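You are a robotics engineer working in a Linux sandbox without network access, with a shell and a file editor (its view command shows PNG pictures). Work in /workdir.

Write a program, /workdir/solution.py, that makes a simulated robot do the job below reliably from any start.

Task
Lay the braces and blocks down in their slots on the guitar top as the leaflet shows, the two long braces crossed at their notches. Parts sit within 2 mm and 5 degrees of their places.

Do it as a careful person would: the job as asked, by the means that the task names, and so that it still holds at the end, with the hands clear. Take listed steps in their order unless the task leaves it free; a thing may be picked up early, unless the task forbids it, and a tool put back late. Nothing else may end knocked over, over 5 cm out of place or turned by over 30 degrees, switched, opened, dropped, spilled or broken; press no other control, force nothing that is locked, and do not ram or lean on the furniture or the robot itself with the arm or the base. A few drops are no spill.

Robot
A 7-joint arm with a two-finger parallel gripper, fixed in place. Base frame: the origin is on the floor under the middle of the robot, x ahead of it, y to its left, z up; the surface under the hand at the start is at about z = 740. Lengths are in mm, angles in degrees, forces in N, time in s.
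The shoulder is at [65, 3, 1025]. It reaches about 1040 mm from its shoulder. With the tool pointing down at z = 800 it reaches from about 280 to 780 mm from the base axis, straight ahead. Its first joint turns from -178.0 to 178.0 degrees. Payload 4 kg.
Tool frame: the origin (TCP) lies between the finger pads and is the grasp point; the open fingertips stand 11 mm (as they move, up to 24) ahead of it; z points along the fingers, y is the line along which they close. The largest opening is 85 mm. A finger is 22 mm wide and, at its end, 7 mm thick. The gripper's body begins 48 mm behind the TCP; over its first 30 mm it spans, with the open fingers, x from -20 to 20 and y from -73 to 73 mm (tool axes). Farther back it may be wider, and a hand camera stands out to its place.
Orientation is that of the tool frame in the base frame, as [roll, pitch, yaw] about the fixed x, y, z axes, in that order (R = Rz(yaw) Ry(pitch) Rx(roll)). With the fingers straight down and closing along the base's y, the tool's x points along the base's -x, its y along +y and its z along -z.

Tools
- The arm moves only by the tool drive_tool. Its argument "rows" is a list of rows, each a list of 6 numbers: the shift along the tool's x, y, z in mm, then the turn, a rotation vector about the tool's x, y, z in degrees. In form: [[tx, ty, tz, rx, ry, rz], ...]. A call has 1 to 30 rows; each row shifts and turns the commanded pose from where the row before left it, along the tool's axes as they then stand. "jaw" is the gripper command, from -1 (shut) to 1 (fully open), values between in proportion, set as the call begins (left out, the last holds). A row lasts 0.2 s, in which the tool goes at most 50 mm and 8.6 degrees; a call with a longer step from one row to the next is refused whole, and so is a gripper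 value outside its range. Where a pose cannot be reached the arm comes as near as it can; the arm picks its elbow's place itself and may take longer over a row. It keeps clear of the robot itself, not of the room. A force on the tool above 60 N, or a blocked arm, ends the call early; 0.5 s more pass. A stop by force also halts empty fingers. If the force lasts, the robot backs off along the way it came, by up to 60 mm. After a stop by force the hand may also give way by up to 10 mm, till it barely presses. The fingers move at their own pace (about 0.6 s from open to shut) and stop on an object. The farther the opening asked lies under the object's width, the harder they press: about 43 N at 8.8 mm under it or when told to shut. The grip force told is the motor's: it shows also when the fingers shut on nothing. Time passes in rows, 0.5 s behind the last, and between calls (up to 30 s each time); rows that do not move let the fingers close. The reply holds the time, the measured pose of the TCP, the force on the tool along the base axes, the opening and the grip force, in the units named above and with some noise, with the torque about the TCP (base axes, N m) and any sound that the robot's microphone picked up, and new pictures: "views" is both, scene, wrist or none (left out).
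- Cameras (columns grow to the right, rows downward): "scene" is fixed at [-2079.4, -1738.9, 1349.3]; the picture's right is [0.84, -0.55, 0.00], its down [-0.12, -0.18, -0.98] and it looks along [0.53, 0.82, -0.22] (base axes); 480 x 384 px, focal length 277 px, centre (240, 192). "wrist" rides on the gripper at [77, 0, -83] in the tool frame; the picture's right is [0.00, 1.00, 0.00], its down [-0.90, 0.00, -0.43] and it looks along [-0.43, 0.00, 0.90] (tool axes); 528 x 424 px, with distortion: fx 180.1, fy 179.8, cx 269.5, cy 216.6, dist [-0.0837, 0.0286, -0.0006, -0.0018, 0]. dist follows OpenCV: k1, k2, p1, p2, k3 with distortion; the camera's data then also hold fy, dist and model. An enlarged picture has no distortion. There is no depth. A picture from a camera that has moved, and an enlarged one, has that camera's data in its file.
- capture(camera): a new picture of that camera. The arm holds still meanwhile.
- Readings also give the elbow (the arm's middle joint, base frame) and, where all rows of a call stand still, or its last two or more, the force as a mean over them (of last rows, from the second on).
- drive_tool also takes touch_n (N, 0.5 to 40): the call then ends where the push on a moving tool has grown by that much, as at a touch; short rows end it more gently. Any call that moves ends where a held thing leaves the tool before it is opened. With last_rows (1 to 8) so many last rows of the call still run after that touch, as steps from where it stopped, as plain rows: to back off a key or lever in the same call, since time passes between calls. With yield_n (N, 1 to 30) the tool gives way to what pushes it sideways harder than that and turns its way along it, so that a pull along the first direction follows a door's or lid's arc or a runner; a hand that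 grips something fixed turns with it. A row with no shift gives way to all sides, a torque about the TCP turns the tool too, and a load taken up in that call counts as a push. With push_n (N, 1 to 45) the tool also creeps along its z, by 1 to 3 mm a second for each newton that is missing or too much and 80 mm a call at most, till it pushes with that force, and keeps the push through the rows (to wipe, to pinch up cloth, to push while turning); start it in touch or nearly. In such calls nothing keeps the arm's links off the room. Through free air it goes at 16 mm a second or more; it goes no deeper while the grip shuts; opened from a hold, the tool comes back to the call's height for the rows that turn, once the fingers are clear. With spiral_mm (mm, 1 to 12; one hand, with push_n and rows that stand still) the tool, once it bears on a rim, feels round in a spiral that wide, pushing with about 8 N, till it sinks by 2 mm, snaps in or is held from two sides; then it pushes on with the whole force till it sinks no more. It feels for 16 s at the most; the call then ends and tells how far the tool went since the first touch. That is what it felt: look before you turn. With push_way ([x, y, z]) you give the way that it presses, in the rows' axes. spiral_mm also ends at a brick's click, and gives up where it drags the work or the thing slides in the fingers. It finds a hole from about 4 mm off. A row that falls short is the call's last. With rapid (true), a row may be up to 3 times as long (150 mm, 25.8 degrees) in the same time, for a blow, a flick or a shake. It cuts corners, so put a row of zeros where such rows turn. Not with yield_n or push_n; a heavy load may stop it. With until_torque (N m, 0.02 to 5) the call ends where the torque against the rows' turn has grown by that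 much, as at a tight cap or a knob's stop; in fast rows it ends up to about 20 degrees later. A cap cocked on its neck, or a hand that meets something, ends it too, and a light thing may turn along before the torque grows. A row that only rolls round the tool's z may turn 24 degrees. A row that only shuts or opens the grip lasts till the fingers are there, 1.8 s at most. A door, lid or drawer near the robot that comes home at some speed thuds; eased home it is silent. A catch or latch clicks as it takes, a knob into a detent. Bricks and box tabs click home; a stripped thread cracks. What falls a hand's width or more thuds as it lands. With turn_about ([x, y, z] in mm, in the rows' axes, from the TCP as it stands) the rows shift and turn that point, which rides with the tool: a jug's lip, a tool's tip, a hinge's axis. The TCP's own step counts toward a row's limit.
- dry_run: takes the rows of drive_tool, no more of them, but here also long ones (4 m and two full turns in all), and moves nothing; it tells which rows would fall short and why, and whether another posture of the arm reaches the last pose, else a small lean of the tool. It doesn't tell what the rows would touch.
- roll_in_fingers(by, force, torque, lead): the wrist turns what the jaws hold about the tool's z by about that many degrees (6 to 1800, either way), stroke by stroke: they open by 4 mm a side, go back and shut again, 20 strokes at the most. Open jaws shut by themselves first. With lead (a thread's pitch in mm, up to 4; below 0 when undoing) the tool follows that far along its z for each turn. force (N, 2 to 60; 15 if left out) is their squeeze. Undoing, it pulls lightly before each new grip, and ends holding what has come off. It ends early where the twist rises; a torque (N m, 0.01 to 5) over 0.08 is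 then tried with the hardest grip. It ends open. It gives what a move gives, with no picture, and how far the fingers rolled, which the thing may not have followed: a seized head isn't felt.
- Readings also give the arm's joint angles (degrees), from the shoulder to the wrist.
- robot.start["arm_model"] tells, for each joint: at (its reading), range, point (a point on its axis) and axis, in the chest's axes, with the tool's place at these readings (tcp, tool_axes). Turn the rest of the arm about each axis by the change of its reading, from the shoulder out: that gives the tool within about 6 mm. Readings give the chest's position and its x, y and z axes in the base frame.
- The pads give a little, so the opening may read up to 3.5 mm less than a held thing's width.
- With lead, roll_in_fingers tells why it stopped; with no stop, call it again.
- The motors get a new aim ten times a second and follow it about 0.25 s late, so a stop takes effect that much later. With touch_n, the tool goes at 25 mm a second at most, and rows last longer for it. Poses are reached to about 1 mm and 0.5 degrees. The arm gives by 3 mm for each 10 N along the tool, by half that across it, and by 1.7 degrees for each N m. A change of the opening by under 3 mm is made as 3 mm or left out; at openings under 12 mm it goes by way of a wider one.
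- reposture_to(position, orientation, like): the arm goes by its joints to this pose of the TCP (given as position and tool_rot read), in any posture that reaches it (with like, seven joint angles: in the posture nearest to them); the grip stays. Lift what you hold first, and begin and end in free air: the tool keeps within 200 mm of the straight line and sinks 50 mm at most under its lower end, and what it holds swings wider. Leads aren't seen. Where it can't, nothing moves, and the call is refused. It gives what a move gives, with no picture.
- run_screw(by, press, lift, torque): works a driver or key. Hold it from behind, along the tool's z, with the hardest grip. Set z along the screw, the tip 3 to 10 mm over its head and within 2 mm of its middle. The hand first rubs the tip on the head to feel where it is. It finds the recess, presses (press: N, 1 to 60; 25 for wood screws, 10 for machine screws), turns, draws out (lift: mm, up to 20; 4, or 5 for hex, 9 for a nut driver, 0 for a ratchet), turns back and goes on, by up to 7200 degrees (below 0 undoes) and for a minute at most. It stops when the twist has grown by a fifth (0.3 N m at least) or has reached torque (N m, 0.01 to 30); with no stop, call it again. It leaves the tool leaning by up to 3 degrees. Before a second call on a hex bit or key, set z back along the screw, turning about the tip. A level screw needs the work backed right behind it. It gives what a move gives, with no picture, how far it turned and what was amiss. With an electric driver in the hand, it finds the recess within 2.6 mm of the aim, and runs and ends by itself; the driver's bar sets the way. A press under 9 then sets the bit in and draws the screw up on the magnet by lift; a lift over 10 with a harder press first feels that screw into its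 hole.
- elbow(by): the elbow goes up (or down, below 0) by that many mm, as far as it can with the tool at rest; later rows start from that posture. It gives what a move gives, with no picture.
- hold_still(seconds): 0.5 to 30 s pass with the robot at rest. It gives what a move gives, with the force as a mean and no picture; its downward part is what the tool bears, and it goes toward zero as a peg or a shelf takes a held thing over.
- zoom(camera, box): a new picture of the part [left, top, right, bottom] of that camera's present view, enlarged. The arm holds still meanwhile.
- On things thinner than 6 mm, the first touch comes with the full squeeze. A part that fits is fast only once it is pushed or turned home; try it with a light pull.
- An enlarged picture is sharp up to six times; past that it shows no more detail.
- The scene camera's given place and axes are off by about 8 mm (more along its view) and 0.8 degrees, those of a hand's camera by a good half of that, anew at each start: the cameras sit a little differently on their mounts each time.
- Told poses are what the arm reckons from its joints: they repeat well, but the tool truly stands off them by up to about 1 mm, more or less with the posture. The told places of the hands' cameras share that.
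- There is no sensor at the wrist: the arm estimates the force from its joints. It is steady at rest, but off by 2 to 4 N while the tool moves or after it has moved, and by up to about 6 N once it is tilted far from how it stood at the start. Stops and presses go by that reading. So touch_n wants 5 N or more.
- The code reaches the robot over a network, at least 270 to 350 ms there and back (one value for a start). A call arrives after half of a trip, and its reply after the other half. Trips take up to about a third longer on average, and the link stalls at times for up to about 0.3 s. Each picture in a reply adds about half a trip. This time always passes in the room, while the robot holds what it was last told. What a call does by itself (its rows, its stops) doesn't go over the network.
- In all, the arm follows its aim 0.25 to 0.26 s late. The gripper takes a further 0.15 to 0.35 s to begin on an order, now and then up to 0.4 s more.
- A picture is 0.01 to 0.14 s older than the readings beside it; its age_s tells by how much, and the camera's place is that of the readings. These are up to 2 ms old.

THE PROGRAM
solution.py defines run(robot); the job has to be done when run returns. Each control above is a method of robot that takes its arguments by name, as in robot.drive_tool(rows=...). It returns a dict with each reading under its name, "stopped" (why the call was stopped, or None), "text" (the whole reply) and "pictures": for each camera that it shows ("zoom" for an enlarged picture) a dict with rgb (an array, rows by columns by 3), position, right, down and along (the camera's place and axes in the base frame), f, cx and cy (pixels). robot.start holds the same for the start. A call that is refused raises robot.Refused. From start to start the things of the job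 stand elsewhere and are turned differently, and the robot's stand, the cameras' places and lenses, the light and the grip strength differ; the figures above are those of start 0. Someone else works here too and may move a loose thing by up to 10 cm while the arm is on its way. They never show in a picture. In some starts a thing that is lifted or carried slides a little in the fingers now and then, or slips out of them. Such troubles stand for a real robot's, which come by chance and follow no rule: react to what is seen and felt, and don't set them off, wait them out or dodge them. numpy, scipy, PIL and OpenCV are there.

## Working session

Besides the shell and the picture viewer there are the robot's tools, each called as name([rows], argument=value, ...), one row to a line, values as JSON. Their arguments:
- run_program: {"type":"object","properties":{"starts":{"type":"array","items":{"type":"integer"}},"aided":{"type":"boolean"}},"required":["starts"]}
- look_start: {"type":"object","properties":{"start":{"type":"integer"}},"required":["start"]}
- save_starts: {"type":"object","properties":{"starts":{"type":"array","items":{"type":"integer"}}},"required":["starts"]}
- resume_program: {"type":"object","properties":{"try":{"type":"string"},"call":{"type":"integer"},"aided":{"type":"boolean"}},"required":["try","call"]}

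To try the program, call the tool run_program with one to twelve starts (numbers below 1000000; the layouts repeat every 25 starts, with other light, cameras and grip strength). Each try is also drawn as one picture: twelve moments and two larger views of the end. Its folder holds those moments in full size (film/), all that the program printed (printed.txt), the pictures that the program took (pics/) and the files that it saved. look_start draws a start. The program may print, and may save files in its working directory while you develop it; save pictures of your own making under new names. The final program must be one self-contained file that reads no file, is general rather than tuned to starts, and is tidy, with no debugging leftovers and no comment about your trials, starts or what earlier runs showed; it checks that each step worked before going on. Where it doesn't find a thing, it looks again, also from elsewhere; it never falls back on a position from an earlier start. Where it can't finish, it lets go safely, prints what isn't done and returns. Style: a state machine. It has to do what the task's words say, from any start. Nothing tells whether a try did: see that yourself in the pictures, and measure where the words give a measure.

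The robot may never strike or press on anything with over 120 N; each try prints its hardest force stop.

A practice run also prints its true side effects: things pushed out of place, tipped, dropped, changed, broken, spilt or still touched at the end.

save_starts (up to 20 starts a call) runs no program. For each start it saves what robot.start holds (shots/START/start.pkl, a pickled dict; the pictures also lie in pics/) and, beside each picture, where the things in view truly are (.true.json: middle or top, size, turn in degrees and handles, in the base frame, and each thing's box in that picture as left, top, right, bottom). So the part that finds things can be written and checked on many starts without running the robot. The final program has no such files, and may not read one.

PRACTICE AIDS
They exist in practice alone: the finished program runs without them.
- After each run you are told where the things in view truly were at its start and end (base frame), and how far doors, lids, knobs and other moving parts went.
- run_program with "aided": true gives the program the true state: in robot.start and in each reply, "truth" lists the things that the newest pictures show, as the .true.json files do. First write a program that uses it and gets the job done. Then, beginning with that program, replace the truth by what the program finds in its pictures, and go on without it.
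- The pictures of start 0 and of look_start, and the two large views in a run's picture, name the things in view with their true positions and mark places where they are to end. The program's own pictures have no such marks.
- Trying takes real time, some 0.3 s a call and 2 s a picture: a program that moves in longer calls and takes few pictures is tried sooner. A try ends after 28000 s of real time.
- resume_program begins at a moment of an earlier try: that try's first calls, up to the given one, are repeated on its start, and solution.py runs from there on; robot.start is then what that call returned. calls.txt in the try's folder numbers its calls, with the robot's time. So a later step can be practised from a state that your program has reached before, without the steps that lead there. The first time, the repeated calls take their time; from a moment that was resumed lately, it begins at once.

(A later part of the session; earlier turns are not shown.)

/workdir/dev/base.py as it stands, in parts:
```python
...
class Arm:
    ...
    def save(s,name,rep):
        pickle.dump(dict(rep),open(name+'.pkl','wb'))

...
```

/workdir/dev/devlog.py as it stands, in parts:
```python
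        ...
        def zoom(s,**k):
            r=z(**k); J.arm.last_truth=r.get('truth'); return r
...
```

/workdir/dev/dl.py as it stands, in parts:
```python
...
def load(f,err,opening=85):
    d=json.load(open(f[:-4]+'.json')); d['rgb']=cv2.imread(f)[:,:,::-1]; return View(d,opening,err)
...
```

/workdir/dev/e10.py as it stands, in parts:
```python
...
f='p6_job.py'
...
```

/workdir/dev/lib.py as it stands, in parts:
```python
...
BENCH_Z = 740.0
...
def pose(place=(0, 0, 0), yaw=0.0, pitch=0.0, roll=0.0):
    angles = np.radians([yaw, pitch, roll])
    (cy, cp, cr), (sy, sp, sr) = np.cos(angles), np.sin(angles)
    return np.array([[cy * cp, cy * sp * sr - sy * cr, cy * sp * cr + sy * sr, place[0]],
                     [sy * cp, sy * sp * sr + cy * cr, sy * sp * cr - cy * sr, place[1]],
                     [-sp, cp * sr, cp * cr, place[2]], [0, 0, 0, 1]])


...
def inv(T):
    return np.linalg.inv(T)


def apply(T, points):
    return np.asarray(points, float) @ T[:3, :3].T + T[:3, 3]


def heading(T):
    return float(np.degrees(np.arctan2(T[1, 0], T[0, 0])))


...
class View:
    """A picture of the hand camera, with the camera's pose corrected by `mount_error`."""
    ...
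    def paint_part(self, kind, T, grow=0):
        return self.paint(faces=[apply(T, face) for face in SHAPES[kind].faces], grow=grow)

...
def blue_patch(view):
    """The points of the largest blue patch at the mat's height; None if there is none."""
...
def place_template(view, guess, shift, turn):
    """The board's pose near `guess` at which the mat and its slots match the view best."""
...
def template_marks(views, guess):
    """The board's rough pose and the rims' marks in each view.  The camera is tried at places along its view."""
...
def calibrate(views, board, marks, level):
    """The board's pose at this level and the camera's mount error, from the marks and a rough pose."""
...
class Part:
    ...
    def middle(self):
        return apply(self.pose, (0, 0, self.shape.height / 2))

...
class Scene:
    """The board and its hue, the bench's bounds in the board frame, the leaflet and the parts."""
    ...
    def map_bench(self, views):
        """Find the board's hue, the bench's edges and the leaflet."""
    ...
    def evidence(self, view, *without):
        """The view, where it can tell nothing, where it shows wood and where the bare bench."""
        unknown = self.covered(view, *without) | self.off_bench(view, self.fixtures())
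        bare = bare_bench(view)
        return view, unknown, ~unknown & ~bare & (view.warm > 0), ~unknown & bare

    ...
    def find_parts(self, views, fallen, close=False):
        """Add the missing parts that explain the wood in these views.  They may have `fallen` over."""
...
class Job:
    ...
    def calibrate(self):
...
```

run_program(starts=[143,144,145,146,147,148,149,125,126,127,128,162])

```text
start 143: the program ran to its end; ended at 1383 s after 722 calls; force stops 0; side effects: none; picture: runs/079_start143/film.png
truly, at the start (base frame, mm): long lower brace middle [435.0, 247.0, 748.0], turned 1.0 degrees; long upper brace middle [422.0, -293.0, 748.0], turned 12.0 degrees; thick brace middle [506.0, 284.0, 749.0], turned 0.0 degrees; tone bar middle [558.0, -418.0, 747.0], turned 12.0 degrees; tone bar middle [726.0, -249.0, 747.0], turned 143.0 degrees; short brace middle [364.0, -393.0, 745.0], turned 19.0 degrees; short brace middle [438.0, -375.0, 745.0], turned -2.0 degrees; short brace middle [649.0, -366.0, 745.0], turned -31.0 degrees; short brace middle [682.0, 300.0, 745.0], turned -15.0 degrees; flat strip middle [617.0, 428.0, 744.0], turned -67.0 degrees; neck block middle [593.0, -530.0, 760.0], turned 45.0 degrees; tail block middle [409.0, -509.0, 760.0], turned 4.0 degrees; square cleat middle [442.0, -416.0, 743.0], turned -72.0 degrees
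truly, at the end (base frame, mm): long lower brace middle [463.0, -26.0, 763.0], turned -48.0 degrees; long upper brace middle [444.0, -26.0, 763.0], turned -132.0 degrees; thick brace middle [453.0, 120.0, 764.0], turned 0.0 degrees; tone bar middle [449.0, -161.0, 762.0], turned -24.0 degrees; tone bar middle [471.0, -127.0, 762.0], turned 156.0 degrees; short brace middle [350.0, -77.0, 760.0], turned -43.0 degrees; short brace middle [505.0, 84.0, 760.0], turned 90.0 degrees; short brace middle [524.0, -39.0, 760.0], turned 42.0 degrees; short brace middle [382.0, -39.0, 760.0], turned -42.0 degrees; short brace middle [401.0, 85.0, 760.0], turned 90.0 degrees; short brace middle [557.0, -77.0, 760.0], turned -138.0 degrees; flat strip middle [453.0, 144.0, 759.0], turned -180.0 degrees; neck block middle [453.0, 172.0, 775.0], turned 0.0 degrees; tail block middle [453.0, -207.0, 775.0], turned 0.0 degrees; bridge plate middle [454.0, -80.0, 757.0], turned 0.0 degrees; square cleat middle [391.0, -181.0, 758.0], turned -45.0 degrees
All braces and blocks lie in their slots.

start 144: the program ran to its end; ended at 1959 s after 989 calls; force stops 0; side effects: none; picture: runs/079_start144/film.png
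truly, at the start (base frame, mm): long lower brace middle [202.0, 626.0, 748.0], turned 41.0 degrees; long upper brace middle [610.0, 239.0, 748.0], turned 54.0 degrees; thick brace middle [187.0, 673.0, 749.0], turned 45.0 degrees; tone bar middle [576.0, 27.0, 747.0], turned 69.0 degrees; tone bar middle [611.0, 454.0, 747.0], turned -50.0 degrees; short brace middle [557.0, 79.0, 745.0], turned 42.0 degrees; short brace middle [488.0, 187.0, 745.0], turned 40.0 degrees; short brace middle [113.0, 648.0, 745.0], turned 48.0 degrees; short brace middle [671.0, 206.0, 745.0], turned 46.0 degrees; short brace middle [165.0, 742.0, 745.0], turned 73.0 degrees; neck block middle [733.0, 192.0, 760.0], turned 139.0 degrees; tail block middle [644.0, 130.0, 760.0], turned 41.0 degrees
truly, at the end (base frame, mm): long lower brace middle [381.0, 416.0, 763.0], turned -3.0 degrees; long upper brace middle [366.0, 402.0, 763.0], turned -87.0 degrees; thick brace middle [271.0, 511.0, 764.0], turned 45.0 degrees; tone bar middle [458.0, 349.0, 762.0], turned 21.0 degrees; tone bar middle [466.0, 309.0, 762.0], turned -159.0 degrees; short brace middle [482.0, 445.0, 760.0], turned 87.0 degrees; short brace middle [259.0, 449.0, 760.0], turned 135.0 degrees; short brace middle [338.0, 299.0, 760.0], turned 3.0 degrees; short brace middle [332.0, 523.0, 760.0], turned 135.0 degrees; short brace middle [433.0, 449.0, 760.0], turned 87.0 degrees; short brace middle [333.0, 349.0, 760.0], turned 3.0 degrees; flat strip middle [254.0, 528.0, 759.0], turned 45.0 degrees; neck block middle [234.0, 548.0, 775.0], turned -135.0 degrees; tail block middle [502.0, 280.0, 775.0], turned 45.0 degrees; bridge plate middle [412.0, 370.0, 757.0], turned 45.0 degrees; square cleat middle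 [439.0, 254.0, 758.0], turned 0.0 degrees
All braces and blocks lie in their slots.

start 145: the program ran to its end; ended at 1547 s after 791 calls; force stops 0; side effects: none; picture: runs/079_start145/film.png
truly, at the start (base frame, mm): long lower brace middle [580.0, 390.0, 748.0], turned -4.0 degrees; long upper brace middle [523.0, -115.0, 748.0], turned -2.0 degrees; thick brace middle [641.0, 431.0, 749.0], turned -1.0 degrees; tone bar middle [515.0, -328.0, 747.0], turned -169.0 degrees; short brace middle [443.0, -177.0, 745.0], turned 18.0 degrees; short brace middle [465.0, 520.0, 745.0], turned -32.0 degrees; short brace middle [584.0, -178.0, 745.0], turned 23.0 degrees; short brace middle [604.0, 512.0, 745.0], turned 22.0 degrees; short brace middle [657.0, -230.0, 745.0], turned 21.0 degrees; short brace middle [682.0, 475.0, 745.0], turned -26.0 degrees; flat strip middle [661.0, 577.0, 744.0], turned 22.0 degrees; neck block middle [627.0, -380.0, 760.0], turned 29.0 degrees; tail block middle [590.0, -258.0, 760.0], turned -40.0 degrees; bridge plate middle [405.0, 454.0, 752.0], turned 0.0 degrees; square cleat middle [499.0, -251.0, 743.0], turned -120.0 degrees; plate rest middle [405.0, 454.0, 745.0], turned 0.0 degrees
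truly, at the end (base frame, mm): long lower brace middle [563.0, 124.0, 763.0], turned -48.0 degrees; long upper brace middle [543.0, 124.0, 763.0], turned -132.0 degrees; thick brace middle [553.0, 270.0, 764.0], turned 0.0 degrees; tone bar middle [549.0, -11.0, 762.0], turned -24.0 degrees; tone bar middle [571.0, 23.0, 762.0], turned 156.0 degrees; short brace middle [605.0, 235.0, 760.0], turned 90.0 degrees; short brace middle [449.0, 73.0, 760.0], turned -42.0 degrees; short brace middle [625.0, 111.0, 760.0], turned 42.0 degrees; short brace middle [501.0, 235.0, 760.0], turned 90.0 degrees; short brace middle [482.0, 111.0, 760.0], turned -42.0 degrees; short brace middle [657.0, 73.0, 760.0], turned 42.0 degrees; flat strip middle [553.0, 294.0, 759.0], turned 0.0 degrees; neck block middle [554.0, 322.0, 775.0], turned 0.0 degrees; tail block middle [554.0, -57.0, 775.0], turned 0.0 degrees; bridge plate middle [553.0, 70.0, 757.0], turned 0.0 degrees; square cleat middle [492.0, -31.0, 758.0], turned -135.0 degrees
The short brace has slipped out of the fingers.
The short brace has slipped out of the fingers.
All braces and blocks lie in their slots.

start 146: the program ran to its end; ended at 916 s after 454 calls; force stops 0; side effects: none; picture: runs/079_start146/film.png
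truly, at the start (base frame, mm): long lower brace middle [530.0, 337.0, 748.0], turned -2.0 degrees; long upper brace middle [496.0, -168.0, 748.0], turned -1.0 degrees; thick brace middle [548.0, 373.0, 749.0], turned 3.0 degrees; tone bar middle [370.0, -273.0, 747.0], turned -112.0 degrees; tone bar middle [674.0, -386.0, 747.0], turned 136.0 degrees; short brace middle [454.0, -215.0, 745.0], turned 22.0 degrees; short brace middle [342.0, 368.0, 745.0], turned -27.0 degrees; short brace middle [442.0, -263.0, 745.0], turned -34.0 degrees; short brace middle [567.0, 456.0, 745.0], turned 4.0 degrees; short brace middle [644.0, -209.0, 745.0], turned 3.0 degrees; short brace middle [733.0, 394.0, 745.0], turned -16.0 degrees; flat strip middle [621.0, 575.0, 744.0], turned 13.0 degrees; neck block middle [710.0, -285.0, 760.0], turned 18.0 degrees; tail block middle [602.0, -307.0, 760.0], turned -172.0 degrees; bridge plate middle [367.0, 423.0, 752.0], turned 26.0 degrees; plate rest middle [367.0, 423.0, 745.0], turned 26.0 degrees
truly, at the end (base frame, mm): long lower brace middle [530.0, 337.0, 748.0], turned -2.0 degrees; long upper brace middle [496.0, -168.0, 748.0], turned -1.0 degrees; thick brace middle [548.0, 373.0, 749.0], turned 3.0 degrees; tone bar middle [370.0, -273.0, 747.0], turned -112.0 degrees; tone bar middle [674.0, -386.0, 747.0], turned 136.0 degrees; short brace middle [431.0, 61.0, 760.0], turned -42.0 degrees; short brace middle [574.0, 61.0, 760.0], turned 42.0 degrees; short brace middle [451.0, 184.0, 760.0], turned 90.0 degrees; short brace middle [555.0, 185.0, 760.0], turned 90.0 degrees; short brace middle [608.0, 57.0, 764.0], turned 62.0 degrees; short brace middle [400.0, 23.0, 760.0], turned -42.0 degrees; flat strip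 middle [503.0, 244.0, 759.0], turned 0.0 degrees; neck block middle [710.0, -285.0, 760.0], turned 18.0 degrees; tail block middle [602.0, -307.0, 760.0], turned -172.0 degrees; bridge plate middle [504.0, 20.0, 757.0], turned 0.0 degrees; square cleat middle [441.0, -81.0, 758.0], turned -45.0 degrees
The short brace has slipped out of the fingers.
Not finished: the short brace cannot be reached. Not laid: short brace, thick brace, tone bar, tone bar, long lower brace, long upper brace, tail block, neck block

start 147: the program ran to its end; ended at 927 s after 529 calls; force stops 0; side effects: none; picture: runs/079_start147/film.png
truly, at the start (base frame, mm): long lower brace middle [556.0, 287.0, 748.0], turned 0.0 degrees; long upper brace middle [477.0, -245.0, 748.0], turned -7.0 degrees; thick brace middle [577.0, 347.0, 749.0], turned -3.0 degrees; tone bar middle [372.0, -195.0, 747.0], turned -2.0 degrees; tone bar middle [400.0, -481.0, 747.0], turned 9.0 degrees; short brace middle [422.0, -301.0, 745.0], turned 10.0 degrees; short brace middle [466.0, -341.0, 745.0], turned -8.0 degrees; short brace middle [496.0, 394.0, 745.0], turned 24.0 degrees; short brace middle [684.0, -341.0, 745.0], turned -14.0 degrees; short brace middle [635.0, 415.0, 745.0], turned 35.0 degrees; flat strip middle [536.0, 461.0, 744.0], turned 25.0 degrees; neck block middle [751.0, -399.0, 760.0], turned -147.0 degrees; tail block middle [512.0, -446.0, 760.0], turned -67.0 degrees; bridge plate middle [383.0, 340.0, 752.0], turned 5.0 degrees; square cleat middle [636.0, -366.0, 743.0], turned -2.0 degrees; bracing leaflet middle [826.0, -62.0, 873.0], turned -78.0 degrees
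truly, at the end (base frame, mm): long lower brace middle [513.0, 24.0, 763.0], turned -48.0 degrees; long upper brace middle [493.0, 25.0, 763.0], turned -132.0 degrees; thick brace middle [503.0, 170.0, 764.0], turned 0.0 degrees; tone bar middle [498.0, -111.0, 762.0], turned -24.0 degrees; tone bar middle [522.0, -77.0, 762.0], turned -24.0 degrees; short brace middle [399.0, -27.0, 760.0], turned -42.0 degrees; short brace middle [606.0, -27.0, 760.0], turned 42.0 degrees; short brace middle [575.0, 11.0, 760.0], turned 42.0 degrees; short brace middle [431.0, 11.0, 760.0], turned -42.0 degrees; short brace middle [555.0, 135.0, 760.0], turned 90.0 degrees; short brace middle [451.0, 135.0, 760.0], turned 90.0 degrees; flat strip middle [503.0, 194.0, 759.0], turned 0.0 degrees; neck block middle [504.0, 222.0, 775.0], turned -180.0 degrees; tail block middle [503.0, -157.0, 775.0], turned 0.0 degrees; bridge plate middle [503.0, -30.0, 757.0], turned 0.0 degrees; square cleat middle [441.0, -131.0, 758.0], turned -45.0 degrees
All braces and blocks lie in their slots.

start 148: the program ran to its end; ended at 903 s after 499 calls; force stops 0; side effects: none; picture: runs/079_start148/film.png
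truly, at the start (base frame, mm): long lower brace middle [263.0, 592.0, 748.0], turned 45.0 degrees; long upper brace middle [627.0, 203.0, 748.0], turned 46.0 degrees; thick brace middle [291.0, 676.0, 749.0], turned 43.0 degrees; tone bar middle [480.0, 75.0, 747.0], turned 156.0 degrees; short brace middle [158.0, 568.0, 745.0], turned 50.0 degrees; short brace middle [669.0, 296.0, 745.0], turned 44.0 degrees; short brace middle [129.0, 669.0, 745.0], turned 12.0 degrees; short brace middle [729.0, 229.0, 745.0], turned 58.0 degrees; short brace middle [320.0, 758.0, 745.0], turned 41.0 degrees; flat strip middle [10.0, 667.0, 744.0], turned -20.0 degrees; neck block middle [751.0, 24.0, 760.0], turned 59.0 degrees; tail block middle [659.0, 32.0, 760.0], turned -126.0 degrees; bridge plate middle [93.0, 497.0, 752.0], turned 25.0 degrees; plate rest middle [93.0, 497.0, 745.0], turned 25.0 degrees
truly, at the end (base frame, mm): long lower brace middle [416.0, 380.0, 763.0], turned -3.0 degrees; long upper brace middle [402.0, 366.0, 763.0], turned -87.0 degrees; thick brace middle [306.0, 476.0, 764.0], turned 45.0 degrees; tone bar middle [493.0, 314.0, 762.0], turned -159.0 degrees; tone bar middle [502.0, 275.0, 762.0], turned -159.0 degrees; short brace middle [518.0, 410.0, 760.0], turned 87.0 degrees; short brace middle [294.0, 414.0, 760.0], turned 135.0 degrees; short brace middle [372.0, 263.0, 760.0], turned 3.0 degrees; short brace middle [368.0, 314.0, 760.0], turned 3.0 degrees; short brace middle [367.0, 488.0, 760.0], turned 135.0 degrees; short brace middle [468.0, 414.0, 760.0], turned 87.0 degrees; flat strip middle [289.0, 493.0, 759.0], turned -135.0 degrees; neck block middle [270.0, 513.0, 775.0], turned 45.0 degrees; tail block middle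 [538.0, 245.0, 775.0], turned -135.0 degrees; bridge plate middle [448.0, 335.0, 757.0], turned 45.0 degrees; square cleat middle [476.0, 219.0, 758.0], turned 0.0 degrees
All braces and blocks lie in their slots.

start 149: the program ran to its end; ended at 962 s after 536 calls; force stops 0; side effects: none; picture: runs/079_start149/film.png
truly, at the start (base frame, mm): long lower brace middle [177.0, 602.0, 748.0], turned 43.0 degrees; long upper brace middle [539.0, 169.0, 748.0], turned 51.0 degrees; thick brace middle [184.0, 681.0, 749.0], turned 44.0 degrees; tone bar middle [596.0, 12.0, 747.0], turned 90.0 degrees; tone bar middle [702.0, 412.0, 747.0], turned -30.0 degrees; short brace middle [570.0, 79.0, 745.0], turned 43.0 degrees; short brace middle [610.0, 176.0, 745.0], turned 49.0 degrees; neck block middle [718.0, 119.0, 760.0], turned 166.0 degrees; tail block middle [623.0, 133.0, 760.0], turned 29.0 degrees; square cleat middle [728.0, 45.0, 743.0], turned -18.0 degrees
truly, at the end (base frame, mm): long lower brace middle [345.0, 380.0, 763.0], turned -3.0 degrees; long upper brace middle [331.0, 365.0, 763.0], turned -87.0 degrees; thick brace middle [236.0, 476.0, 764.0], turned 45.0 degrees; tone bar middle [422.0, 314.0, 762.0], turned 21.0 degrees; tone bar middle [432.0, 274.0, 762.0], turned 21.0 degrees; short brace middle [398.0, 414.0, 760.0], turned 87.0 degrees; short brace middle [297.0, 487.0, 760.0], turned 135.0 degrees; short brace middle [447.0, 409.0, 760.0], turned 87.0 degrees; short brace middle [224.0, 414.0, 760.0], turned 135.0 degrees; short brace middle [297.0, 313.0, 760.0], turned 3.0 degrees; short brace middle [302.0, 263.0, 760.0], turned 3.0 degrees; flat strip middle [218.0, 493.0, 759.0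], turned 45.0 degrees; neck block middle [198.0, 512.0, 775.0], turned -135.0 degrees; tail block middle [467.0, 245.0, 775.0], turned 45.0 degrees; bridge plate middle [376.0, 334.0, 757.0], turned 45.0 degrees; square cleat middle [404.0, 219.0, 758.0], turned 0.0 degrees
All braces and blocks lie in their slots.

start 125: the program ran to its end; ended at 869 s after 499 calls; force stops 0; side effects: none; picture: runs/079_start125/film.png
truly, at the start (base frame, mm): long lower brace middle [588.0, -111.0, 748.0], turned -47.0 degrees; long upper brace middle [209.0, -448.0, 748.0], turned -47.0 degrees; thick brace middle [651.0, -109.0, 749.0], turned -36.0 degrees; tone bar middle [163.0, -678.0, 747.0], turned -42.0 degrees; tone bar middle [347.0, -633.0, 747.0], turned -59.0 degrees; short brace middle [62.0, -474.0, 745.0], turned -64.0 degrees; short brace middle [196.0, -618.0, 745.0], turned -58.0 degrees; short brace middle [318.0, -696.0, 745.0], turned -68.0 degrees; short brace middle [731.0, -114.0, 745.0], turned -30.0 degrees; neck block middle [375.0, -753.0, 760.0], turned 104.0 degrees; tail block middle [115.0, -590.0, 760.0], turned -140.0 degrees; bridge plate middle [566.0, 33.0, 752.0], turned -46.0 degrees; square cleat middle [86.0, -423.0, 743.0], turned -10.0 degrees; bracing leaflet middle [675.0, -522.0, 873.0], turned -125.0 degrees
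truly, at the end (base frame, mm): long lower brace middle [415.0, -310.0, 763.0], turned -93.0 degrees; long upper brace middle [401.0, -296.0, 763.0], turned -177.0 degrees; thick brace middle [512.0, -200.0, 764.0], turned -45.0 degrees; tone bar middle [310.0, -396.0, 762.0], turned -69.0 degrees; tone bar middle [349.0, -387.0, 762.0], turned -69.0 degrees; short brace middle [449.0, -362.0, 760.0], turned -3.0 degrees; short brace middle [348.0, -262.0, 760.0], turned -87.0 degrees; short brace middle [449.0, -189.0, 760.0], turned 45.0 degrees; short brace middle [299.0, -266.0, 760.0], turned -87.0 degrees; short brace middle [446.0, -412.0, 760.0], turned -3.0 degrees; short brace middle [523.0, -262.0, 760.0], turned 45.0 degrees; flat strip middle [528.0, -183.0, 759.0], turned -45.0 degrees; neck block middle [548.0, -164.0, 775.0], turned 135.0 degrees; tail block middle [281.0, -432.0, 775.0], turned -45.0 degrees; bridge plate middle [370.0, -341.0, 757.0], turned -45.0 degrees; square cleat middle [254.0, -369.0, 758.0], turned 0.0 degrees
All braces and blocks lie in their slots.

start 126: the program ran to its end; ended at 955 s after 542 calls; force stops 0; side effects: none; picture: runs/079_start126/film.png
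truly, at the start (base frame, mm): long lower brace middle [417.0, 249.0, 748.0], turned 5.0 degrees; long upper brace middle [426.0, -274.0, 748.0], turned 2.0 degrees; thick brace middle [523.0, 414.0, 749.0], turned 180.0 degrees; tone bar middle [471.0, -330.0, 747.0], turned -174.0 degrees; tone bar middle [400.0, -245.0, 747.0], turned -1.0 degrees; short brace middle [305.0, -361.0, 745.0], turned -22.0 degrees; short brace middle [484.0, 297.0, 745.0], turned -28.0 degrees; short brace middle [581.0, -335.0, 745.0], turned 7.0 degrees; short brace middle [576.0, 297.0, 745.0], turned -17.0 degrees; short brace middle [652.0, -298.0, 745.0], turned 26.0 degrees; short brace middle [527.0, 359.0, 745.0], turned -3.0 degrees; flat strip middle [345.0, 401.0, 744.0], turned 0.0 degrees; neck block middle [719.0, -399.0, 760.0], turned 155.0 degrees; tail block middle [393.0, -523.0, 760.0], turned -79.0 degrees; bridge plate middle [318.0, 322.0, 752.0], turned -5.0 degrees; square cleat middle [521.0, -432.0, 743.0], turned 43.0 degrees
truly, at the end (base frame, mm): long lower brace middle [463.0, -26.0, 763.0], turned -48.0 degrees; long upper brace middle [443.0, -26.0, 763.0], turned -132.0 degrees; thick brace middle [453.0, 119.0, 764.0], turned 180.0 degrees; tone bar middle [471.0, -128.0, 762.0], turned 156.0 degrees; tone bar middle [448.0, -161.0, 762.0], turned -24.0 degrees; short brace middle [401.0, 85.0, 760.0], turned 90.0 degrees; short brace middle [350.0, -77.0, 760.0], turned -42.0 degrees; short brace middle [505.0, 84.0, 760.0], turned 90.0 degrees; short brace middle [524.0, -40.0, 760.0], turned 42.0 degrees; short brace middle [556.0, -77.0, 760.0], turned 42.0 degrees; short brace middle [382.0, -38.0, 760.0], turned -42.0 degrees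; flat strip middle [453.0, 144.0, 759.0], turned 0.0 degrees; neck block middle [453.0, 172.0, 775.0], turned -180.0 degrees; tail block middle [453.0, -207.0, 775.0], turned 0.0 degrees; bridge plate middle [453.0, -80.0, 757.0], turned 0.0 degrees; square cleat middle [391.0, -181.0, 758.0], turned 45.0 degrees
All braces and blocks lie in their slots.

start 127: the program ran to its end; ended at 890 s after 519 calls; force stops 0; side effects: none; picture: runs/079_start127/film.png
truly, at the start (base frame, mm): long lower brace middle [446.0, 199.0, 748.0], turned 3.0 degrees; long upper brace middle [461.0, -326.0, 748.0], turned -2.0 degrees; thick brace middle [514.0, 239.0, 749.0], turned -1.0 degrees; tone bar middle [357.0, -372.0, 747.0], turned -11.0 degrees; tone bar middle [569.0, -372.0, 747.0], turned 5.0 degrees; short brace middle [428.0, -434.0, 745.0], turned 10.0 degrees; short brace middle [481.0, 325.0, 745.0], turned 29.0 degrees; short brace middle [468.0, -374.0, 745.0], turned 37.0 degrees; short brace middle [391.0, 273.0, 745.0], turned -2.0 degrees; short brace middle [643.0, -409.0, 745.0], turned -22.0 degrees; short brace middle [655.0, 270.0, 745.0], turned -8.0 degrees; flat strip middle [773.0, 155.0, 744.0], turned 58.0 degrees; neck block middle [713.0, -503.0, 760.0], turned 72.0 degrees; tail block middle [480.0, -541.0, 760.0], turned -69.0 degrees; square cleat middle [325.0, -438.0, 743.0], turned 131.0 degrees; bracing leaflet middle [777.0, -144.0, 873.0], turned -86.0 degrees
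truly, at the end (base frame, mm): long lower brace middle [463.0, -76.0, 763.0], turned -48.0 degrees; long upper brace middle [443.0, -76.0, 763.0], turned -132.0 degrees; thick brace middle [454.0, 70.0, 764.0], turned 0.0 degrees; tone bar middle [471.0, -177.0, 762.0], turned -24.0 degrees; tone bar middle [449.0, -211.0, 762.0], turned -24.0 degrees; short brace middle [350.0, -127.0, 760.0], turned -42.0 degrees; short brace middle [401.0, 34.0, 760.0], turned 90.0 degrees; short brace middle [557.0, -127.0, 760.0], turned 42.0 degrees; short brace middle [524.0, -89.0, 760.0], turned 42.0 degrees; short brace middle [505.0, 35.0, 760.0], turned 90.0 degrees; short brace middle [381.0, -89.0, 760.0], turned -42.0 degrees; flat strip middle [453.0, 94.0, 759.0], turned 0.0 degrees; neck block middle [453.0, 122.0, 775.0], turned 180.0 degrees; tail block middle [453.0, -257.0, 775.0], turned 0.0 degrees; bridge plate middle [452.0, -130.0, 757.0], turned 0.0 degrees; square cleat middle [391.0, -231.0, 758.0], turned 135.0 degrees
All braces and blocks lie in their slots.

start 128: the program ran to its end; ended at 877 s after 496 calls; force stops 0; side effects: none; picture: runs/079_start128/film.png
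truly, at the start (base frame, mm): long lower brace middle [161.0, 498.0, 748.0], turned 43.0 degrees; long upper brace middle [576.0, 153.0, 748.0], turned 48.0 degrees; thick brace middle [174.0, 584.0, 749.0], turned 39.0 degrees; short brace middle [52.0, 549.0, 745.0], turned 50.0 degrees; short brace middle [144.0, 666.0, 745.0], turned 12.0 degrees; short brace middle [244.0, 706.0, 745.0], turned 58.0 degrees; flat strip middle [-28.0, 600.0, 744.0], turned -4.0 degrees; neck block middle [818.0, 256.0, 760.0], turned 171.0 degrees; tail block middle [676.0, 96.0, 760.0], turned 48.0 degrees; bridge plate middle [40.0, 481.0, 752.0], turned 44.0 degrees; square cleat middle [262.0, 174.0, 743.0], turned 46.0 degrees; plate rest middle [40.0, 481.0, 745.0], turned 44.0 degrees
truly, at the end (base frame, mm): long lower brace middle [381.0, 344.0, 763.0], turned -3.0 degrees; long upper brace middle [367.0, 330.0, 763.0], turned -87.0 degrees; thick brace middle [271.0, 441.0, 764.0], turned 45.0 degrees; tone bar middle [458.0, 279.0, 762.0], turned 21.0 degrees; tone bar middle [467.0, 239.0, 762.0], turned -159.0 degrees; short brace middle [332.0, 278.0, 760.0], turned 3.0 degrees; short brace middle [332.0, 452.0, 760.0], turned 135.0 degrees; short brace middle [483.0, 375.0, 760.0], turned -93.0 degrees; short brace middle [433.0, 378.0, 760.0], turned 88.0 degrees; short brace middle [259.0, 379.0, 760.0], turned 135.0 degrees; short brace middle [337.0, 228.0, 760.0], turned 3.0 degrees; flat strip middle [253.0, 457.0, 759.0], turned -135.0 degrees; neck block middle [234.0, 478.0, 775.0], turned -135.0 degrees; tail block middle [502.0, 209.0, 775.0], turned 45.0 degrees; bridge plate middle [412.0, 300.0, 757.0], turned 45.0 degrees; square cleat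 middle [440.0, 184.0, 758.0], turned 0.0 degrees
All braces and blocks lie in their slots.

start 162: the program ran to its end; ended at 1263 s after 696 calls; force stops 1, the hardest at 60 N; side effects: none; picture: runs/079_start162/film.png
truly, at the start (base frame, mm): long lower brace middle [140.0, 636.0, 748.0], turned 47.0 degrees; long upper brace middle [513.0, 195.0, 748.0], turned 48.0 degrees; thick brace middle [108.0, 672.0, 749.0], turned 47.0 degrees; tone bar middle [744.0, 209.0, 747.0], turned 172.0 degrees; tone bar middle [652.0, 384.0, 747.0], turned 111.0 degrees; short brace middle [444.0, 51.0, 745.0], turned 43.0 degrees; short brace middle [22.0, 675.0, 745.0], turned 63.0 degrees; short brace middle [76.0, 710.0, 745.0], turned 41.0 degrees; short brace middle [591.0, 213.0, 745.0], turned 62.0 degrees; short brace middle [153.0, 798.0, 745.0], turned 53.0 degrees; flat strip middle [60.0, 804.0, 744.0], turned -171.0 degrees; neck block middle [621.0, 100.0, 760.0], turned -119.0 degrees; tail block middle [626.0, 188.0, 760.0], turned -123.0 degrees; bridge plate middle [-51.0, 551.0, 752.0], turned 52.0 degrees; square cleat middle [487.0, -8.0, 743.0], turned -89.0 degrees; plate rest middle [-51.0, 551.0, 745.0], turned 52.0 degrees
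truly, at the end (base frame, mm): long lower brace middle [311.0, 415.0, 763.0], turned -3.0 degrees; long upper brace middle [297.0, 401.0, 763.0], turned -87.0 degrees; thick brace middle [200.0, 512.0, 764.0], turned 45.0 degrees; tone bar middle [387.0, 349.0, 762.0], turned -159.0 degrees; tone bar middle [396.0, 309.0, 762.0], turned 21.0 degrees; short brace middle [262.0, 523.0, 760.0], turned 135.0 degrees; short brace middle [189.0, 449.0, 760.0], turned 135.0 degrees; short brace middle [363.0, 450.0, 760.0], turned 87.0 degrees; short brace middle [262.0, 348.0, 760.0], turned 3.0 degrees; short brace middle [412.0, 445.0, 760.0], turned -93.0 degrees; short brace middle [266.0, 299.0, 760.0], turned 3.0 degrees; flat strip middle [183.0, 528.0, 759.0], turned -135.0 degrees; neck block middle [164.0, 548.0, 775.0], turned -135.0 degrees; tail block middle [431.0, 280.0, 775.0], turned -135.0 degrees; bridge plate middle [342.0, 370.0, 757.0], turned 45.0 degrees; square cleat middle [370.0, 255.0, 758.0], turned -90.0 degrees
The bridge plate has slipped out of the fingers.
All braces and blocks lie in their slots.
```

```bash
cd /workdir; python3 - <<'EOF'
from PIL import Image
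import glob
fs=sorted(glob.glob('runs/079_start146/pics/*zoom.png'),key=lambda f:int(f.split('/')[-1].split('_')[0]))
print([f.split('/')[-1][:3] for f in fs[-44:]])
ims=[Image.open(f) for f in fs[-4:]]
w,h=ims[0].size
M=Image.new('RGB',(2*w,2*h))
for i,im in enumerate(ims): M.paste(im,((i%2)*w,(i//2)*h))
M.thumbnail((900,800)); M.save('/tmp/m.png')
EOF
awk '{print $1,$2,substr($4,1,1)}' runs/079_start146/calls.txt | tail -95 | tr '\n' ';'
```

```text
['409', '411', '413', '416', '419', '421', '423', '425', '427', '429', '431', '433', '435', '438', '440', '443', '445', '447', '449', '451', '453', '455', '457', '460', '462', '464', '467', '469', '471', '473', '475', '477', '479', '481', '484', '486', '488', '490', '492', '494', '496', '498', '501', '503']
360 693.8 d;361 694.2 z;362 696.8 d;363 697.2 z;364 704.3 d;365 704.7 z;366 707.4 d;367 707.8 z;368 715.3 d;369 715.7 z;370 720.7 d;371 723.0 d;372 723.3 z;373 726.0 d;374 726.4 z;375 728.5 d;376 728.9 z;377 731.8 d;378 732.2 z;379 735.5 d;380 735.9 z;381 739.1 d;382 739.5 z;383 741.9 d;384 742.2 z;385 745.5 d;386 745.9 z;387 752.5 d;388 752.9 z;389 756.4 d;390 756.8 z;391 763.7 d;392 764.0 z;393 769.0 d;394 771.5 d;395 771.9 z;396 775.3 d;397 775.7 z;398 778.5 d;399 778.9 z;400 781.5 d;401 781.9 z;402 785.2 d;403 785.6 z;404 788.1 d;405 788.6 z;406 790.6 d;407 791.0 z;408 793.5 d;409 793.9 z;410 801.0 d;411 801.4 z;412 804.1 d;413 804.5 z;414 811.6 d;415 812.0 z;416 816.9 d;417 819.0 d;418 819.4 z;419 822.2 d;420 822.6 z;421 824.7 d;422 825.2 z;423 827.9 d;424 828.3 z;425 831.6 d;426 832.0 z;427 834.6 d;428 835.0 z;429 837.1 d;430 837.5 z;431 840.1 d;432 840.5 z;433 846.3 d;434 846.7 z;435 849.4 d;436 849.8 z;437 859.5 d;438 859.8 z;439 862.3 d;440 862.8 z;441 871.9 d;442 872.4 z;443 874.9 d;444 875.2 z;445 885.9 d;446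 886.5 z;447 889.2 d;448 889.6 z;449 898.6 d;450 899.0 z;451 901.5 d;452 902.0 z;453 912.7 d;454 916.0 r;
```

View /tmp/m.png

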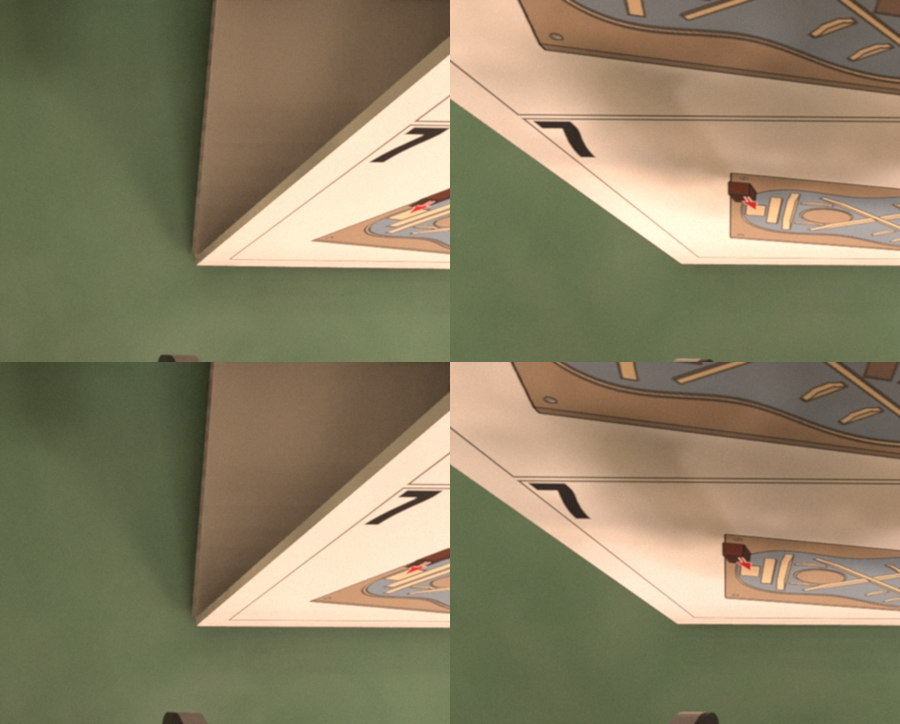

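```bash
cd /workdir/dev; ls ../runs/079_start146/pics | sort -n | head -24 | tr '\n' ' '; cat ../runs/079_start146/pics/503_zoom.json | tr -d ' \n' | cut -c1-400; echo; grep -n "^LEAFLET" -A2 p*.py | grep -v probe | cut -c1-170; cat > t93.py <<'EOF'
import sys,glob,json,pickle,numpy as np,lib
from lib import *
from PIL import Image
lib.log=lambda *a,**k:None
run=sys.argv[1]
def pic(f):
    d=json.load(open(f[:-3]+'json')); d['rgb']=np.array(Image.open(f).convert('RGB')); return d
fs=sorted(glob.glob(f'../runs/{run}/pics/*zoom.png'),key=lambda f:int(f.split('/')[-1].split('_')[0]))
D=pickle.load(open(sorted(glob.glob('../runs/078_start154/d001.pkl'))[0],'rb'))
def view(f,err=np.zeros(6),opening=85.): return View(pic(f),opening,err)
v=view(fs[0]); patch=blue_patch(v)
seat=place_template(v,pose((*cv2.minAreaRect(patch)[0],BENCH_Z),0),60,np.arange(-180,180,4.0))
views=[view(f) for f in fs[1:6]]
board,marks=template_marks(views,seat); found=calibrate(views,board,marks,BENCH_Z)
S=Scene(found[0]); err=found[1]; print(found[0][:3,3].round(1),heading(found[0]),err.round(2))
V=[view(f,err) for f in fs[6:14]]; S.map_bench(V); print('leaflet',S.leaflet[:3,3].round(1),heading(S.leaflet),S.bounds)
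pickle.dump((S.board,S.bounds,S.leaflet,S.hue,err),open('/tmp/s.pkl','wb'))
EOF
python3 t93.py 079_start146; grep -ho "bracing leaflet[^;]*degrees" /dev/null; python3 - <<'EOF'
import glob,json
for f in sorted(glob.glob('/workdir/shots/21/pics/*.true.json'))[:2]:
    print([t for t in (lambda j:j if isinstance(j,list) else j.get('things',[]))(json.load(open(f))) if 'leaflet' in t['name']])
EOF
```

```text
000_scene.json 000_scene.png 000_wrist.json 000_wrist.png 004_zoom.json 004_zoom.png 006_zoom.json 006_zoom.png 009_zoom.json 009_zoom.png 011_zoom.json 011_zoom.png 014_zoom.json 014_zoom.png 016_zoom.json 016_zoom.png 024_zoom.json 024_zoom.png 027_zoom.json 027_zoom.png 029_zoom.json 029_zoom.png 032_zoom.json 032_zoom.png {"position":[788.3,155.9,938.6],"right":[0.1106,-0.9939,0.0032],"down":[-0.9782,-0.1084,0.1773],"along":[-0.1758,-0.0227,-0.9842],"f":633.5,"cx":571.9,"cy":292.7,"age_s":0.114}

p1_geo.py:40:LEAFLET_HALF, LEAFLET_RIDGE, LEAFLET_HEIGHT = (96.5, 210.0), 48.0, 265.0
p1_geo.py-41-
p1_geo.py-42-# kind: length, width, height, length and end height of the scallops, colour
--
p1_geo.py:222:LEAFLET = np.vstack([corners((-LEAFLET_HALF[0], -LEAFLET_HALF[1], 0), (*LEAFLET_HALF, 4)),
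p1_geo.py-223-                     corners((LEAFLET_RIDGE, -LEAFLET_HALF[1], 0),
p1_geo.py-224-                             (LEAFLET_RIDGE + 10, LEAFLET_HALF[1], LEAFLET_HEIGHT))])
--
--
[504.4  81.7 740. ] 0.15417936817884462 [ 4.31 -2.11 -1.93 -0.13  0.29 -0.47]
leaflet [858.5  38.1 740. ] 6.154179368178846 [[-199.5 -596.5]
 [ 490.5  600.5]]
[]
[]
```

```bash
cd /workdir/dev; cat > t94.py <<'EOF'
import sys,glob,json,pickle,numpy as np,lib
from lib import *
from PIL import Image
lib.log=lambda *a,**k:None
run='079_start146'
def pic(n):
    f=f'../runs/{run}/pics/{n}_zoom.png'; d=json.load(open(f[:-3]+'json')); d['rgb']=np.array(Image.open(f).convert('RGB')); return d
B,bounds,leaflet,hue,err=pickle.load(open('/tmp/s.pkl','rb'))
def scene():
    S=Scene(B); S.bounds,S.leaflet,S.hue=bounds,leaflet,hue; S.missing=lambda:[] if S.loose else ['short brace']; return S
ims=[]
for ns in ((501,503),(496,498)):
    S=scene(); V=[View(pic(n),85.,err) for n in ns]
    S.find_parts(V,fallen=True,close=True); print([(p.kind,p.middle.round(),p.pose[2,:3].round(2),apply(inv(leaflet),p.middle).round()) for p in S.loose])
    for v in V:
        P=list(S.loose); _,unk,wood,bare=S.evidence(v,*P); im=v.rgb.astype(float).copy(); im[unk]=im[unk]*.6+(0,0,90); im[wood]=(255,0,0)
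        for p in P: m=v.paint_part(p.kind,p.pose); im[m&~ndimage.binary_erosion(m)]=(255,255,0)
        ims.append(im.astype(np.uint8))
Image.fromarray(np.hstack(ims[:2])).resize((900,362)).save('/tmp/m.png')
EOF
python3 t94.py; grep -h -A12 "def paint(" p2_vis.py | head -24; grep -A4 "def faces" p2_vis.py
```

```text
[('short brace', array([796., 244., 746.]), array([-0., -0.,  1.]), array([-40., 212.,   6.]))]
[('short brace', array([767., 239., 744.]), array([0., 1., 0.]), array([-70., 209.,   4.]))]
    def paint(self, solids=(), faces=(), grow=0):
        """The mask of convex point sets and of flat polygons, given in the base frame."""
        mask = np.zeros(self.warm.shape, np.uint8)
        for points in solids:
            if self.dist.any():
                points = (points[:, None] + (points[None] - points[:, None])
                          * np.array([0, 0.25, 0.5])[:, None, None, None]).reshape(-1, 3)
            hull = cv2.convexHull(np.rint(self.project(points) * 16).astype(np.int32))
            cv2.fillConvexPoly(mask, hull, 1, cv2.LINE_8, 4)
        for points in faces:
            cv2.fillPoly(mask, [np.rint(self.project(points) * 16).astype(np.int32)], 1, cv2.LINE_8, 4)
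        if grow:
            mask = cv2.dilate(mask, np.ones((2 * grow + 1,) * 2, np.uint8))
    def faces(self, points):
        """Whether a solid lies ahead of the camera."""
        return ((points - self.eye) @ self.camera[:3, 2]).mean() > 10

    def sample(self, image, pixels):
```

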